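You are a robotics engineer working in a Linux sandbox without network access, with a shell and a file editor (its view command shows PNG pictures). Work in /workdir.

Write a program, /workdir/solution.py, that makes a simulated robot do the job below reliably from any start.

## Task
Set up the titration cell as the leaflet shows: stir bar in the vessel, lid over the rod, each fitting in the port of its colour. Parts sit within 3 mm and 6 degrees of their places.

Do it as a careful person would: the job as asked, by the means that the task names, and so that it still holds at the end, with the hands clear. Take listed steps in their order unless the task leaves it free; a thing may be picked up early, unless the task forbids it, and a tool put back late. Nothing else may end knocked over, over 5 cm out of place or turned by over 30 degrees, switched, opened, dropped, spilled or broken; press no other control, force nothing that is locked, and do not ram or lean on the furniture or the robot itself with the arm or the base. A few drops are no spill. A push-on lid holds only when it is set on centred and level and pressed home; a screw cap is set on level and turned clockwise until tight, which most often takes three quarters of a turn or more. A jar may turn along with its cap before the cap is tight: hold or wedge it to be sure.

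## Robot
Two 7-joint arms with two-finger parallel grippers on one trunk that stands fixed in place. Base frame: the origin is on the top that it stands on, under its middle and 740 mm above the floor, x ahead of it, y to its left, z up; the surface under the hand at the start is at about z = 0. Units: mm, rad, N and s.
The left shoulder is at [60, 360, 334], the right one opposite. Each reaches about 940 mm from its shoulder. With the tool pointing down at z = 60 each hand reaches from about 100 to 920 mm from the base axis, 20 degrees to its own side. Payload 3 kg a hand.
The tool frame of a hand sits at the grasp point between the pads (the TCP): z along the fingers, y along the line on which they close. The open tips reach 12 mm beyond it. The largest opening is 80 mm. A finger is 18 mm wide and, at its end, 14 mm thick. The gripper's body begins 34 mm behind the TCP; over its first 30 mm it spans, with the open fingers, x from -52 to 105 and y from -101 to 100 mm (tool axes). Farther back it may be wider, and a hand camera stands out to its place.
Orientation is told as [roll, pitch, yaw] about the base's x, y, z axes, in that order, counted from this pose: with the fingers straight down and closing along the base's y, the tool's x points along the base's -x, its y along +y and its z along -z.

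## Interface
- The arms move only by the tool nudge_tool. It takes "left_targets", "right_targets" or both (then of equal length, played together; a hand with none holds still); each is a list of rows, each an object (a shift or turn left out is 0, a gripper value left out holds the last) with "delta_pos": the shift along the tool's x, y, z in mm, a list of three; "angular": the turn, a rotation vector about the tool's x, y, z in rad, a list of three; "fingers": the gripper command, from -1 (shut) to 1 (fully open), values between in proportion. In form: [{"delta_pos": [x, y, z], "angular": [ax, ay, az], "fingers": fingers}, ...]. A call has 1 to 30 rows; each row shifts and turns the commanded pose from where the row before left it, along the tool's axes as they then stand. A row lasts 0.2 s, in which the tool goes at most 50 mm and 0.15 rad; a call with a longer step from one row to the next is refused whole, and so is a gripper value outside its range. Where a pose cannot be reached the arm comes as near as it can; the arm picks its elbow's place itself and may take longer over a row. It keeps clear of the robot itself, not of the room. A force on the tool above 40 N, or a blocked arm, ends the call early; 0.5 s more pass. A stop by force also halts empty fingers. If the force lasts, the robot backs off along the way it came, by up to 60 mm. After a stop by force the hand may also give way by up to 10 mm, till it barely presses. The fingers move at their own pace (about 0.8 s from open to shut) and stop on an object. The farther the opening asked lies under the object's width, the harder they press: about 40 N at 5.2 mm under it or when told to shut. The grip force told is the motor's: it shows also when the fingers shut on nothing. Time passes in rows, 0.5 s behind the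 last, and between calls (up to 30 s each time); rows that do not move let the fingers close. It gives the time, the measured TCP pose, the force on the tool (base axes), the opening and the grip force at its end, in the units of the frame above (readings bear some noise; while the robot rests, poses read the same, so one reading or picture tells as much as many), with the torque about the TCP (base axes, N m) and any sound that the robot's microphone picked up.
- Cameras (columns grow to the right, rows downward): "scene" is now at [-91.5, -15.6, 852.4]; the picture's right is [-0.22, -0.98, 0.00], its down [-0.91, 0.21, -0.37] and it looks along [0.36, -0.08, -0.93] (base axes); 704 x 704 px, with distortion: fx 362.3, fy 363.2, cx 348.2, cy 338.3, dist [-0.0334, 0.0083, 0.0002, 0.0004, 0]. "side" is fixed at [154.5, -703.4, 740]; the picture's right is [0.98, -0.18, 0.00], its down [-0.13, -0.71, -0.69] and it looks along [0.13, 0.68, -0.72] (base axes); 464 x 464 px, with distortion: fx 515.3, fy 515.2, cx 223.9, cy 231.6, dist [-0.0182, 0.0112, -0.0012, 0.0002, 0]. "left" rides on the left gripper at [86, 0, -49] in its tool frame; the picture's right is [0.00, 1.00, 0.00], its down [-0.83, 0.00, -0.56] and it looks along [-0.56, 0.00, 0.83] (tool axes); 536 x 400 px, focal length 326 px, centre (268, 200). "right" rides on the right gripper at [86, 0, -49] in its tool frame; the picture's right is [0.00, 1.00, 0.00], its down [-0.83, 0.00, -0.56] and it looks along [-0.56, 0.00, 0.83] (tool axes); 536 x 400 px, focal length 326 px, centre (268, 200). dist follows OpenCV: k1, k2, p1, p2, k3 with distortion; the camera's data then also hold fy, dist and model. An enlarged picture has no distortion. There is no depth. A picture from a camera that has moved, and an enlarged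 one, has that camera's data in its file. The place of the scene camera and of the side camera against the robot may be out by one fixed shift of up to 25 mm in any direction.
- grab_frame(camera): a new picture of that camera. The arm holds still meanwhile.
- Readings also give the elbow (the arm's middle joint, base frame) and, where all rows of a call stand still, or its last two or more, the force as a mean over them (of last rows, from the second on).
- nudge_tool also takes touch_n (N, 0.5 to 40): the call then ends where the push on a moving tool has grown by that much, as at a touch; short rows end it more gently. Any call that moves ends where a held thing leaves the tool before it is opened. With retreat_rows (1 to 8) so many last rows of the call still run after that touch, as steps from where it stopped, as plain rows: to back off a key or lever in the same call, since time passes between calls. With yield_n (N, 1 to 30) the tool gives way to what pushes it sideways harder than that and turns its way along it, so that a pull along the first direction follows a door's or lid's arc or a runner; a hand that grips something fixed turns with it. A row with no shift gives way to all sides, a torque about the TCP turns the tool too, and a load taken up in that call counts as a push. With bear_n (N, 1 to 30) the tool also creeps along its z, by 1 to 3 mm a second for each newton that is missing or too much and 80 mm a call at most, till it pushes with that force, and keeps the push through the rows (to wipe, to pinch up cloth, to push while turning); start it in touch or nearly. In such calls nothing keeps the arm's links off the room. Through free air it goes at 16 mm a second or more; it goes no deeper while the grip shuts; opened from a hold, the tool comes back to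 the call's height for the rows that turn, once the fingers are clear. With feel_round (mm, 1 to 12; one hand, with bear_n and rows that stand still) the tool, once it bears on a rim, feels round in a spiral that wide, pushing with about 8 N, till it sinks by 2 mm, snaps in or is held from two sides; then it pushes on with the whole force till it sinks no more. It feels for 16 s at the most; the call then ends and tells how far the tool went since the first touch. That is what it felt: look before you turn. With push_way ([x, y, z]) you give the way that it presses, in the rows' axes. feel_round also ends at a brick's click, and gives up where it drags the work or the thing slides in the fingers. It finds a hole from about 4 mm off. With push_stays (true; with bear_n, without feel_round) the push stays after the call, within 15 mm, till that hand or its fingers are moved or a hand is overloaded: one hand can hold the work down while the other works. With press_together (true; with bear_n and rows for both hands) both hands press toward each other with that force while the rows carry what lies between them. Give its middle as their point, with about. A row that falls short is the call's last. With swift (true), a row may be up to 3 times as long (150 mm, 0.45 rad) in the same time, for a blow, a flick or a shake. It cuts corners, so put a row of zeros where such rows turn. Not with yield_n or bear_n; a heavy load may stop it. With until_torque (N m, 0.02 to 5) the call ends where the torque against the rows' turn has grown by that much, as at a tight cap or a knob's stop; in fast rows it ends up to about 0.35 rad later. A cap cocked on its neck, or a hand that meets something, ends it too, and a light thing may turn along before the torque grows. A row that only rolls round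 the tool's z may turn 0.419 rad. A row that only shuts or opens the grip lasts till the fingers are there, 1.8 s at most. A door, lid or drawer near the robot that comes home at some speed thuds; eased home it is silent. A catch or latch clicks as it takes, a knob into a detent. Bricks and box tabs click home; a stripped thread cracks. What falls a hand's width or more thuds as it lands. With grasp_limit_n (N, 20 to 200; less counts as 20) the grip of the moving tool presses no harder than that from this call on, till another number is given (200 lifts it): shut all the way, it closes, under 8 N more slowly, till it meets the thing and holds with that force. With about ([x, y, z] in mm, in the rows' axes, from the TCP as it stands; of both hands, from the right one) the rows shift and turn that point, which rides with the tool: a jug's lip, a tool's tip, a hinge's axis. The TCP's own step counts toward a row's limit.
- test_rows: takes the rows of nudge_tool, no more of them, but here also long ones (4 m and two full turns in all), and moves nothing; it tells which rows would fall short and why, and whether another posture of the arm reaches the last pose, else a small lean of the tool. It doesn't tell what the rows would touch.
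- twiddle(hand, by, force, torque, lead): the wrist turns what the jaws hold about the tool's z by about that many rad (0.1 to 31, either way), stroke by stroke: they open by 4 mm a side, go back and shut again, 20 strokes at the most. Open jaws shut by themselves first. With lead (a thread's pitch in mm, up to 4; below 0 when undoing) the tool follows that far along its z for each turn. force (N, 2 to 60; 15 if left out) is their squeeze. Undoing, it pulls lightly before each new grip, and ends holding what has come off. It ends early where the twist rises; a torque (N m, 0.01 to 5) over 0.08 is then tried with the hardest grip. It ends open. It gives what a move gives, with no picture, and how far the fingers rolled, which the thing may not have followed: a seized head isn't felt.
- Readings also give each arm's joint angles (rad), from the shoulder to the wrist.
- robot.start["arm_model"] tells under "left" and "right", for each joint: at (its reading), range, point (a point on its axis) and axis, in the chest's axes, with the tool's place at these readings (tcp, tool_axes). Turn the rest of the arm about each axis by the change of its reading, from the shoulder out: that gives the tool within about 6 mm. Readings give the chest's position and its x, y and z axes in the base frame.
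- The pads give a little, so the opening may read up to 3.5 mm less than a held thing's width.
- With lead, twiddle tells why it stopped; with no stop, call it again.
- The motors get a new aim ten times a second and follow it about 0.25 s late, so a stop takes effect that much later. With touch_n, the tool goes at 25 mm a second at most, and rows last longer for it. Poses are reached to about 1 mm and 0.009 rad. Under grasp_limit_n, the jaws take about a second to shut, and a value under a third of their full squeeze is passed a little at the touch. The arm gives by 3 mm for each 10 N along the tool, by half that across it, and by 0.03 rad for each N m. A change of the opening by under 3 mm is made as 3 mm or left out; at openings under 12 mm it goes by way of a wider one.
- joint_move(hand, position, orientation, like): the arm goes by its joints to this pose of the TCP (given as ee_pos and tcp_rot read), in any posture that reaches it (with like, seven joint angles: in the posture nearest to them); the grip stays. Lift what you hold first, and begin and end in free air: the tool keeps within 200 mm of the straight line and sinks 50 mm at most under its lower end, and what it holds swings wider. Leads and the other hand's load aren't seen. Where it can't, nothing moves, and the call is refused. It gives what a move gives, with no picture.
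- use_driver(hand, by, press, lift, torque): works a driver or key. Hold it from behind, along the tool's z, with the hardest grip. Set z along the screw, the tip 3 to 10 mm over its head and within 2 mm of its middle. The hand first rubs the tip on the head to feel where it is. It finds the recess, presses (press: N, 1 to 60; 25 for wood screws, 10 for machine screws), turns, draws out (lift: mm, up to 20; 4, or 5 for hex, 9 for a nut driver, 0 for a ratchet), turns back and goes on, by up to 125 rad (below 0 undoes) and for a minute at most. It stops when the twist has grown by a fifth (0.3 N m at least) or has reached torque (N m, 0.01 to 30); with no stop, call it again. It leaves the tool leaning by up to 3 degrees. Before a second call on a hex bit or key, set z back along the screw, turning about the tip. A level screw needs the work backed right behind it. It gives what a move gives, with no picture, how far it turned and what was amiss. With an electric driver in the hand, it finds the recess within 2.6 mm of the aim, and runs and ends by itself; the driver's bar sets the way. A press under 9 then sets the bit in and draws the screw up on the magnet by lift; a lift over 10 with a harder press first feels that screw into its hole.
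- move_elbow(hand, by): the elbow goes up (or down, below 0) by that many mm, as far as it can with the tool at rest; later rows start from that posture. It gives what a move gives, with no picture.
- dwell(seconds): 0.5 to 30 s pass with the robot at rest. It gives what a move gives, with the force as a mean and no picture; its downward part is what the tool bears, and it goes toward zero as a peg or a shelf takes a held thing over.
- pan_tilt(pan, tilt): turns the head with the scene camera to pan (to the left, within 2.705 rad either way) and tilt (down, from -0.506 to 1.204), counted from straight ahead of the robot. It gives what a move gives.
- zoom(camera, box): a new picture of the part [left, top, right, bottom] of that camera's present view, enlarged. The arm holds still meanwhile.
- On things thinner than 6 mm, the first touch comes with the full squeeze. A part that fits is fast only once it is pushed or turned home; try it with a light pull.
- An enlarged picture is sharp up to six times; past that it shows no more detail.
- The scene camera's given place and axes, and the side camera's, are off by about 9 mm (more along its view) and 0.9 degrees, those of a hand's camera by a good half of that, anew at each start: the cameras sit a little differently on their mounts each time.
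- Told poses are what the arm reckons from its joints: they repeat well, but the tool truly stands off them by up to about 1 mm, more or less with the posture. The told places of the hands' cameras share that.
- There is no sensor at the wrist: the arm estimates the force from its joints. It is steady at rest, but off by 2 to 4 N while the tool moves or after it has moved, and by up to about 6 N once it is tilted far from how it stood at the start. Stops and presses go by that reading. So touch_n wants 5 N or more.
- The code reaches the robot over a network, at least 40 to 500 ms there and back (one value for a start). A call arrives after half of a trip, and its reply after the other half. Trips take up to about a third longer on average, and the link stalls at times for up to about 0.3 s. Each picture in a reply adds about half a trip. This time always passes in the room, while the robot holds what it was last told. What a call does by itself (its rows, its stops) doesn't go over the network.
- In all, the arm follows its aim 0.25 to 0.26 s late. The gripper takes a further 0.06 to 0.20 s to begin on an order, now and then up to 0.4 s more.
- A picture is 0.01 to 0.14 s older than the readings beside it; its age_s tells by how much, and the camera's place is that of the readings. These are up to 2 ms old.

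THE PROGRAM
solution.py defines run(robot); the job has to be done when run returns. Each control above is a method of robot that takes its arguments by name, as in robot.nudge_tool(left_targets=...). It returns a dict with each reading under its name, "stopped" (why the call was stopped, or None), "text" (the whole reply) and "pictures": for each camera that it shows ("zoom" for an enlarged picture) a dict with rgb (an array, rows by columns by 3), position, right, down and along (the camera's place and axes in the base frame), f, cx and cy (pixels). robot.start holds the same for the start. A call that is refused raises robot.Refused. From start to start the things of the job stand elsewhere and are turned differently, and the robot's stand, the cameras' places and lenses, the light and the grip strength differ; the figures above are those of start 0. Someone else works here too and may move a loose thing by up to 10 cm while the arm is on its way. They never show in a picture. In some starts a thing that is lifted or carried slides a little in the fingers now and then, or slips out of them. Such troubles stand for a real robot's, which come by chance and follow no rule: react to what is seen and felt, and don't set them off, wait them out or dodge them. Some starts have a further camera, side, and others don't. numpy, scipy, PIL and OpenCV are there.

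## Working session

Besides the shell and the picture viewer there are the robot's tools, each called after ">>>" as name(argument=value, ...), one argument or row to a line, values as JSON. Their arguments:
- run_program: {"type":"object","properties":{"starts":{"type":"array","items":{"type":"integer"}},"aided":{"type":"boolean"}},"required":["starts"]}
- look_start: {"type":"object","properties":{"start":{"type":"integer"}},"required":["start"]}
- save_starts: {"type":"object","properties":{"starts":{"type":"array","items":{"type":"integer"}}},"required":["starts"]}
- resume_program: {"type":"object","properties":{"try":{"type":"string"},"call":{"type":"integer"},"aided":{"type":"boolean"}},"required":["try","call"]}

Start 0 reads:
t: 0.0
left_ee_pos: [557.2, -54.4, 316.7]
left_tcp_rot: [0.0, 0.0, 0.0]
left_ft_force: [0.0, 0.0, 0.0]
left_torque: [0.0, 0.0, 0.0]
left_opening: 79.9
left_grasp_force: 0.1
left_joint angles: [0.604, 0.314, 0.103, 1.689, -0.035, 1.14, 0.717]
left_elbow: [200.1, 252.9, 608.9]
right_ee_pos: [387.4, -456.2, 349.2]
right_tcp_rot: [0.001, 0.0, 0.0]
right_ft_force: [0.0, 0.0, 0.0]
right_torque: [0.0, 0.0, 0.0]
right_opening: 79.9
right_grasp_force: 0.1
right_joint angles: [-0.281, -0.672, -0.003, 2.651, -0.002, 1.162, -0.283]
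right_elbow: [-67.0, -323.9, 633.0]
chest position: [-0.1, 0.1, 334.0]
chest axes: [[1.0, 0.0, 0.0], [0.0, 1.0, 0.0], [0.0, 0.0, 1.0]]
head pan, tilt: [-0.223, 1.194]
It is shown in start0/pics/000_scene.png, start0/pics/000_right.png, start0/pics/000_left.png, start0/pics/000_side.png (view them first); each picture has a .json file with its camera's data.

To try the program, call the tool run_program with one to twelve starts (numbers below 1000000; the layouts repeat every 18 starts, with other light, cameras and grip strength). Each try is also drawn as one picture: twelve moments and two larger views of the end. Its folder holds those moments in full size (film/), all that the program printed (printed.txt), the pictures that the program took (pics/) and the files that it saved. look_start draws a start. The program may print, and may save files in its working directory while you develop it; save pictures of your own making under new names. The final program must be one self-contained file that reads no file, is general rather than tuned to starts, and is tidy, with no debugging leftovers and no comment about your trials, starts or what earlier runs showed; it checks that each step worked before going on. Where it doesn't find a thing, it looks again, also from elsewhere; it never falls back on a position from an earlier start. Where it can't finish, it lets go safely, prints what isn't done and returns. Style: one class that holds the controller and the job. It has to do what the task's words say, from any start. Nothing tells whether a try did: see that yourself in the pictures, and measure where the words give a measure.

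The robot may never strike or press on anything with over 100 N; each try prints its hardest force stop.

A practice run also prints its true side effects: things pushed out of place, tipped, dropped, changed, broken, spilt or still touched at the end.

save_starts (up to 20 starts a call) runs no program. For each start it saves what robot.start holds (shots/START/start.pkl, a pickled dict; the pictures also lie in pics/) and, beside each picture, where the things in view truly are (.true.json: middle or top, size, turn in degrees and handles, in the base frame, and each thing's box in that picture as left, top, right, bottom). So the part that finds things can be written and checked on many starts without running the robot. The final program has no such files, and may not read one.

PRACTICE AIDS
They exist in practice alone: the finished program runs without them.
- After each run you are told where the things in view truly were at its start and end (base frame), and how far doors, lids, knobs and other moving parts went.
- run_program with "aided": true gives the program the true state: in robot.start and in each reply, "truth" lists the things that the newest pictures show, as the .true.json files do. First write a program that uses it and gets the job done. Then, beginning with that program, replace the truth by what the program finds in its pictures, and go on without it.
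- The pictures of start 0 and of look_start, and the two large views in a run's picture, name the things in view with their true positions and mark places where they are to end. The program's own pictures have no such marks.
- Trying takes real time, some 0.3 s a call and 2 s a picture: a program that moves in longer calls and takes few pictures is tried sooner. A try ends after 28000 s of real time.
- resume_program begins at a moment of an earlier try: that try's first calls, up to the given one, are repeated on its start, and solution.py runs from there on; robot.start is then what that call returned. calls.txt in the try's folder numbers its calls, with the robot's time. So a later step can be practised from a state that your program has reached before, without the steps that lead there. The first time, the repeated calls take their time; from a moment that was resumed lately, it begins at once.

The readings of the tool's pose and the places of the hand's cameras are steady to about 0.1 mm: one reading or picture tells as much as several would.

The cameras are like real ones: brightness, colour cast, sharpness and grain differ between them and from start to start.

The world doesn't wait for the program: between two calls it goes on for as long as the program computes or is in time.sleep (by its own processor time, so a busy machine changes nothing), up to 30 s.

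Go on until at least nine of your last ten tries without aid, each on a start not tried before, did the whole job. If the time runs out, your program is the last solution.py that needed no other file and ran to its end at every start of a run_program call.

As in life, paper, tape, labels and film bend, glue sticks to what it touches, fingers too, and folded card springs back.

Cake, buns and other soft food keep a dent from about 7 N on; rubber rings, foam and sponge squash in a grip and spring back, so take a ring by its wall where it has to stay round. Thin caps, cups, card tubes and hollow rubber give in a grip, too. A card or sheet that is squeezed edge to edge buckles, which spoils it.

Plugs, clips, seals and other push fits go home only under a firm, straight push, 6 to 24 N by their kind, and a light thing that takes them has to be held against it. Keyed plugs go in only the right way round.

```bash
cd /workdir; ls -laR . | head -50; cat start0/pics/*.json; nproc; free -g; python3 -V; python3 -c "import cv2, scipy, numpy; print(cv2.__version__, scipy.__version__, numpy.__version__)"
```

```text
.:
total 16
drwxr-xr-x  4 agent agent 4096 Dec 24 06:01 .
drwxr-xr-x 22 root  root  4096 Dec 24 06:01 ..
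drwxr-xr-x  2 agent agent 4096 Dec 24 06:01 pics
drwxr-xr-x  3 agent agent 4096 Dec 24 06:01 start0

./pics:
total 8
drwxr-xr-x 2 agent agent 4096 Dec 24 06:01 .
drwxr-xr-x 4 agent agent 4096 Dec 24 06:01 ..

./start0:
total 12
drwxr-xr-x 3 agent agent 4096 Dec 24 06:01 .
drwxr-xr-x 4 agent agent 4096 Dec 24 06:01 ..
drwxr-xr-x 2 agent agent 4096 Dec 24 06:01 pics

./start0/pics:
total 1556
drwxr-xr-x 2 agent agent   4096 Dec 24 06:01 .
drwxr-xr-x 3 agent agent   4096 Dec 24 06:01 ..
-rw-r--r-- 1 agent agent    189 Jan  1  1970 000_left.json
-rw-r--r-- 1 agent agent 318810 Jan  1  1970 000_left.png
-rw-r--r-- 1 agent agent    193 Jan  1  1970 000_right.json
-rw-r--r-- 1 agent agent 240807 Jan  1  1970 000_right.png
-rw-r--r-- 1 agent agent    273 Jan  1  1970 000_scene.json
-rw-r--r-- 1 agent agent 666686 Jan  1  1970 000_scene.png
-rw-r--r-- 1 agent agent    275 Jan  1  1970 000_side.json
-rw-r--r-- 1 agent agent 338246 Jan  1  1970 000_side.png
{"position": [471.3, -54.2, 365.8], "right": [0.0007, 1.0, 0.0008], "down": [0.827, -0.001, 0.5622], "along": [0.5622, 0.0002, -0.827], "f": 325.9, "cx": 268.0, "cy": 200.0, "age_s": 0.083}{"position": [301.1, -457.4, 397.2], "right": [0.0006, 1.0, 0.0015], "down": [0.8267, -0.0014, 0.5626], "along": [0.5626, 0.0009, -0.8267], "f": 325.9, "cx": 268.0, "cy": 200.0, "age_s": 0.088}{"position": [-91.5, -15.6, 852.4], "right": [-0.2214, -0.9752, 0.0], "down": [-0.9067, 0.2059, -0.3681], "along": [0.359, -0.0815, -0.9298], "f": 362.3, "cx": 348.2, "cy": 338.3, "fy": 363.2, "dist": [-0.0334, 0.0083, 0.0002, 0.0004, 0], "model": "radial", "age_s": 0.089}{"position": [154.5, -703.4, 740.0], "right": [0.9829, -0.1841, 0.0], "down": [-0.1325, -0.7074, -0.6943], "along": [0.1278, 0.6824, -0.7197], "f": 515.3, "cx": 223.9, "cy": 231.6, "fy":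 515.2, "dist": [-0.0182, 0.0112, -0.0012, 0.0002, 0], "model": "radial", "age_s": 0.064}2
               total        used        free      shared  buff/cache   available
Mem:               3           0           3           0           0           3
Swap:              0           0           0
Python 3.13.15
4.12.0 1.16.1 2.3.5
```

View /workdir/start0/pics/000_scene.png

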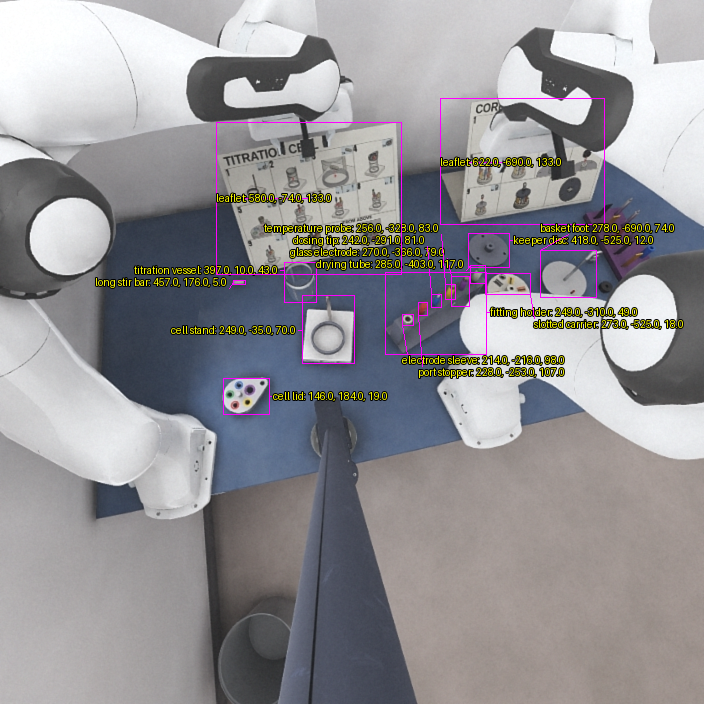

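View /workdir/start0/pics/000_right.png

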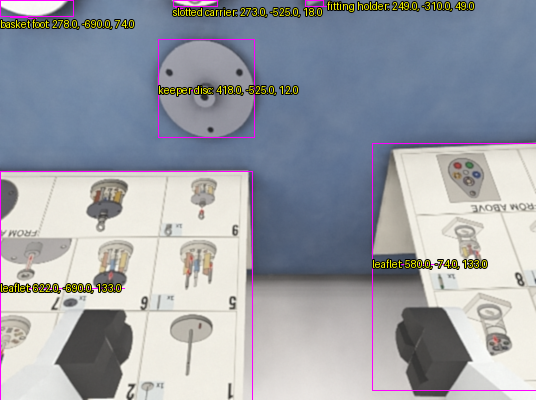

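View /workdir/start0/pics/000_left.png

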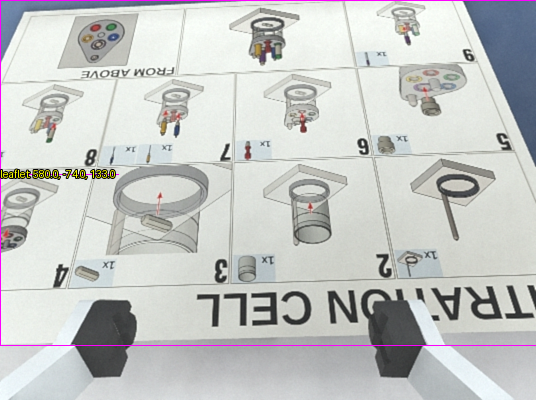

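View /workdir/start0/pics/000_side.png

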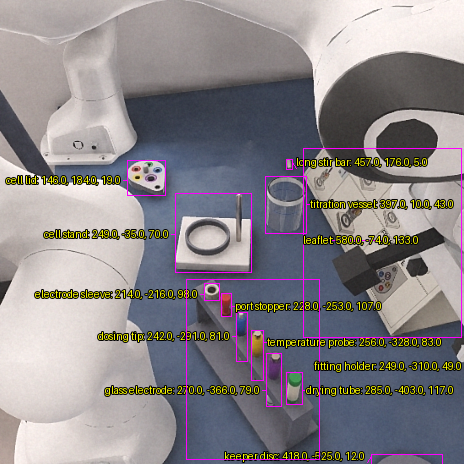

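>>> save_starts(
  starts=[0,1,2,3,4,5,6,7,8,9,10,11,12,13,14,15,16,17],
)

```text
shots/0: start.pkl, pics/000_scene.true.json, pics/000_right.true.json, pics/000_left.true.json, pics/000_side.true.json
shots/1: start.pkl, pics/000_scene.true.json, pics/000_right.true.json, pics/000_left.true.json, pics/000_side.true.json
shots/2: start.pkl, pics/000_scene.true.json, pics/000_right.true.json, pics/000_left.true.json, pics/000_side.true.json
shots/3: start.pkl, pics/000_scene.true.json, pics/000_right.true.json, pics/000_left.true.json, pics/000_side.true.json
shots/4: start.pkl, pics/000_scene.true.json, pics/000_right.true.json, pics/000_left.true.json, pics/000_side.true.json
shots/5: start.pkl, pics/000_scene.true.json, pics/000_right.true.json, pics/000_left.true.json, pics/000_side.true.json
shots/6: start.pkl, pics/000_scene.true.json, pics/000_right.true.json, pics/000_left.true.json, pics/000_side.true.json
shots/7: start.pkl, pics/000_scene.true.json, pics/000_right.true.json, pics/000_left.true.json, pics/000_side.true.json
shots/8: start.pkl, pics/000_scene.true.json, pics/000_right.true.json, pics/000_left.true.json, pics/000_side.true.json
shots/9: start.pkl, pics/000_scene.true.json, pics/000_right.true.json, pics/000_left.true.json, pics/000_side.true.json
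shots/10: start.pkl, pics/000_scene.true.json, pics/000_right.true.json, pics/000_left.true.json, pics/000_side.true.json
shots/11: start.pkl, pics/000_scene.true.json, pics/000_right.true.json, pics/000_left.true.json, pics/000_side.true.json
shots/12: start.pkl, pics/000_scene.true.json, pics/000_right.true.json, pics/000_left.true.json, pics/000_side.true.json
shots/13: start.pkl, pics/000_scene.true.json, pics/000_right.true.json, pics/000_left.true.json, pics/000_side.true.json
shots/14: start.pkl, pics/000_scene.true.json, pics/000_right.true.json, pics/000_left.true.json, pics/000_side.true.json
shots/15: start.pkl, pics/000_scene.true.json, pics/000_right.true.json, pics/000_left.true.json, pics/000_side.true.json
shots/16: start.pkl, pics/000_scene.true.json, pics/000_right.true.json, pics/000_left.true.json, pics/000_side.true.json
shots/17: start.pkl, pics/000_scene.true.json, pics/000_right.true.json, pics/000_left.true.json, pics/000_side.true.json
```

```bash
cd /workdir; ls -R shots/0; cat shots/0/pics/000_scene.true.json; echo; python3 -c "
import pickle
d=pickle.load(open('shots/0/start.pkl','rb'))
for k,v in d.items():
    if k=='pictures':
        for c,p in v.items(): print(c,{kk:(vv if kk!='rgb' else vv.shape) for kk,vv in p.items()})
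    else: print(k,':',v)
"
```

```text
shots/0:
pics
start.pkl

shots/0/pics:
000_left.json
000_left.png
000_left.true.json
000_right.json
000_right.png
000_right.true.json
000_scene.json
000_scene.png
000_scene.true.json
000_side.json
000_side.png
000_side.true.json
{"time_s": 0.0, "things": [{"name": "cell stand", "centre": [249.0, -35.0, 70.0], "size": [120.0, 135.0, 139.0], "yaw": -105.0, "tilt": 0, "foot_top_z": [0.0, 139.0], "box": [302, 295, 354, 363]}, {"name": "titration vessel", "centre": [397.0, 10.0, 43.0], "size": [72.0, 72.0, 85.0], "yaw": 157.0, "tilt": 0, "foot_top_z": [0.0, 85.0], "box": [284, 262, 316, 302]}, {"name": "long stir bar", "centre": [457.0, 176.0, 5.0], "size": [30.0, 10.0, 10.0], "yaw": -99.0, "tilt": 0, "foot_top_z": [0.0, 10.0], "box": [233, 280, 245, 284]}, {"name": "cell lid", "centre": [146.0, 184.0, 19.0], "size": [82.0, 112.0, 37.0], "yaw": -161.0, "tilt": 0, "foot_top_z": [0.0, 37.0], "box": [223, 378, 269, 414]}, {"name": "electrode sleeve", "centre": [214.0, -216.0, 98.0], "size": [22.0, 22.0, 24.0], "yaw": -69.0, "tilt": 0, "foot_top_z": [86.0, 110.0], "box": [402, 314, 413, 325]}, {"name": "glass electrode", "centre": [270.0, -366.0, 79.0], "size": [16.0, 16.0, 133.0], "yaw": -69.0, "tilt": 0, "foot_top_z": [13.0, 146.0], "box": [451, 276, 469, 306]}, {"name": "dosing tip", "centre": [242.0, -291.0, 81.0], "size": [15.0, 15.0, 124.0], "yaw": -69.0, "tilt": 0, "foot_top_z": [19.0, 143.0], "box": [431, 294, 441, 307]}, {"name": "temperature probe", "centre": [256.0, -328.0, 83.0], "size": [15.0, 15.0, 128.0], "yaw": -69.0, "tilt": 0, "foot_top_z": [19.0, 147.0], "box": [445, 284, 455, 299]}, {"name": "drying tube", "centre": [285.0, -403.0, 117.0], "size": [16.0, 16.0, 74.0], "yaw": -69.0, "tilt": 0, "foot_top_z": [80.0, 154.0],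 "box": [470, 265, 485, 283]}, {"name": "port stopper", "centre": [228.0, -253.0, 107.0], "size": [16.0, 16.0, 56.0], "yaw": -69.0, "tilt": 0, "foot_top_z": [79.0, 135.0], "box": [418, 302, 427, 315]}, {"name": "leaflet", "centre": [580.0, -74.0, 133.0], "size": [420.0, 193.0, 265.0], "yaw": -87.0, "tilt": 0, "foot_top_z": [0.0, 265.0], "box": [216, 122, 401, 274]}, {"name": "keeper disc", "centre": [418.0, -525.0, 12.0], "size": [112.0, 112.0, 24.0], "yaw": -90.0, "tilt": 0, "foot_top_z": [0.0, 24.0], "box": [468, 233, 509, 267]}, {"name": "fitting holder", "centre": [249.0, -310.0, 49.0], "size": [250.0, 80.0, 98.0], "yaw": -69.0, "tilt": 0, "foot_top_z": [0.0, 98.0], "box": [385, 272, 486, 354]}, {"name": "slotted carrier", "centre": [273.0, -525.0, 18.0], "size": [112.0, 112.0, 36.0], "yaw": -90.0, "tilt": 0, "foot_top_z": [0.0, 36.0], "box": [485, 273, 530, 294]}, {"name": "leaflet", "centre": [622.0, -690.0, 133.0], "size": [420.0, 193.0, 265.0], "yaw": -90.0, "tilt": 0, "foot_top_z": [0.0, 265.0], "box": [440, 98, 604, 224]}, {"name": "basket foot", "centre": [278.0, -690.0, 74.0], "size": [120.0, 120.0, 148.0], "yaw": -90.0, "tilt": 0, "foot_top_z": [0.0, 148.0], "box": [540, 250, 596, 297]}]}
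stopped : None
text : t: 0.0
left_ee_pos: [557.2, -54.4, 316.7]
left_tcp_rot: [0.0, 0.0, 0.0]
left_ft_force: [0.0, 0.0, 0.0]
left_torque: [0.0, 0.0, 0.0]
left_opening: 79.9
left_grasp_force: 0.1
left_joint angles: [0.604, 0.314, 0.103, 1.689, -0.035, 1.14, 0.717]
left_elbow: [200.1, 252.9, 608.9]
right_ee_pos: [387.4, -456.2, 349.2]
right_tcp_rot: [0.001, 0.0, 0.0]
right_ft_force: [0.0, 0.0, 0.0]
right_torque: [0.0, 0.0, 0.0]
right_opening: 79.9
right_grasp_force: 0.1
right_joint angles: [-0.281, -0.672, -0.003, 2.651, -0.002, 1.162, -0.283]
right_elbow: [-67.0, -323.9, 633.0]
chest position: [-0.1, 0.1, 334.0]
chest axes: [[1.0, 0.0, 0.0], [0.0, 1.0, 0.0], [0.0, 0.0, 1.0]]
head pan, tilt: [-0.223, 1.194]
t : 0.0
left_ee_pos : [557.2, -54.4, 316.7]
left_tcp_rot : [0.0, 0.0, 0.0]
left_ft_force : [0.0, 0.0, 0.0]
left_torque : [0.0, 0.0, 0.0]
left_opening : 79.9
left_grasp_force : 0.1
left_joint angles : [0.604, 0.314, 0.103, 1.689, -0.035, 1.14, 0.717]
left_elbow : [200.1, 252.9, 608.9]
right_ee_pos : [387.4, -456.2, 349.2]
right_tcp_rot : [0.001, 0.0, 0.0]
right_ft_force : [0.0, 0.0, 0.0]
right_torque : [0.0, 0.0, 0.0]
right_opening : 79.9
right_grasp_force : 0.1
right_joint angles : [-0.281, -0.672, -0.003, 2.651, -0.002, 1.162, -0.283]
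right_elbow : [-67.0, -323.9, 633.0]
chest position : [-0.1, 0.1, 334.0]
chest axes : [[1.0, 0.0, 0.0], [0.0, 1.0, 0.0], [0.0, 0.0, 1.0]]
head pan, tilt : [-0.223, 1.194]
scene {'position': array([-91.5, -15.6, 852.4]), 'right': array([-0.2214, -0.9752,  0.    ]), 'down': array([-0.9067,  0.2059, -0.3681]), 'along': array([ 0.359 , -0.0815, -0.9298]), 'f': 362.3, 'cx': 348.2, 'cy': 338.3, 'fy': 363.2, 'dist': array([-0.0334,  0.0083,  0.0002,  0.0004,  0.    ]), 'model': 'radial', 'age_s': 0.089, 'rgb': (704, 704, 3)}
right {'position': array([ 301.1, -457.4,  397.2]), 'right': array([6.0e-04, 1.0e+00, 1.5e-03]), 'down': array([ 0.8267, -0.0014,  0.5626]), 'along': array([ 0.5626,  0.0009, -0.8267]), 'f': 325.9, 'cx': 268.0, 'cy': 200.0, 'age_s': 0.088, 'rgb': (400, 536, 3)}
left {'position': array([471.3, -54.2, 365.8]), 'right': array([7.e-04, 1.e+00, 8.e-04]), 'down': array([ 0.827 , -0.001 ,  0.5622]), 'along': array([ 5.622e-01,  2.000e-04, -8.270e-01]), 'f': 325.9, 'cx': 268.0, 'cy': 200.0, 'age_s': 0.083, 'rgb': (400, 536, 3)}
side {'position': array([ 154.5, -703.4,  740. ]), 'right': array([ 0.9829, -0.1841,  0.    ]), 'down': array([-0.1325, -0.7074, -0.6943]), 'along': array([ 0.1278,  0.6824, -0.7197]), 'f': 515.3, 'cx': 223.9, 'cy': 231.6, 'fy': 515.2, 'dist': array([-0.0182,  0.0112, -0.0012,  0.0002,  0.    ]), 'model': 'radial', 'age_s': 0.064, 'rgb': (464, 464, 3)}
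arm_model : {'left': {'at': [0.60353, 0.31451, 0.1035, 1.6893, -0.03508, 1.13935, 0.71681], 'range': [[-2.86234, 2.86234], [-1.72788, 1.72788], [-2.86234, 2.86234], [0.10472, 3.03687], [-2.86234, 2.86234], [-0.57596, 3.12414], [-3.64774, 2.07694]], 'point': [[60.0, 360.0, 0.0], [60.0, 360.0, 0.0], [140.5, 304.5, 300.5], [199.9, 253.2, 275.2], [490.8, 3.6, 189.6], [490.8, 3.6, 189.6], [557.1, -54.3, 82.6]], 'axis': [[0.0, 0.0, -1.0], [0.5676, 0.8233, 0.0], [-0.2546, 0.1755, -0.951], [0.6455, 0.7631, -0.032], [-0.6849, 0.5968, 0.4179], [0.6569, 0.7539, 0.0], [-0.0002, 0.0002, 1.0]], 'slides': [False, False, False, False, False, False, False], 'tcp': [557.2, -54.3, -17.4], 'tool_axes': [[-1.0, 0.0, -0.0002], [0.0, 1.0, -0.0002], [0.0002, -0.0002, -1.0]]}, 'right': {'at': [-0.28082, -0.67195, -0.00419, 2.65046, -0.00227, 1.16239, -0.28292], 'range': [[-2.86234, 2.86234], [-1.72788, 1.72788], [-2.86234, 2.86234], [0.10472, 3.03687], [-2.86234, 2.86234], [-0.57596, 3.12414], [-3.64774, 2.07694]], 'point': [[60.0, -360.0, 0.0], [60.0, -360.0, 0.0], [-129.0, -305.5, 247.4], [-67.1, -323.7, 298.7], [302.8, -431.5, 222.1], [302.8, -431.5, 222.1], [387.4, -456.0, 115.2]], 'axis': [[0.0, 0.0, 1.0], [0.2771, 0.9608, 0.0], [-0.5981, 0.1725, 0.7826], [0.2802, 0.9599, 0.0026], [0.8815, -0.2563, -0.3966], [0.2794, 0.9602, 0.0005], [0.0007, 0.0003, -1.0]], 'slides': [False, False, False, False, False, False, False], 'tcp': [387.4, -456.0, 15.2], 'tool_axes': [[-1.0, 0.0001, -0.0007], [0.0001, 1.0, 0.0003], [0.0007, 0.0003, -1.0]]}}
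```

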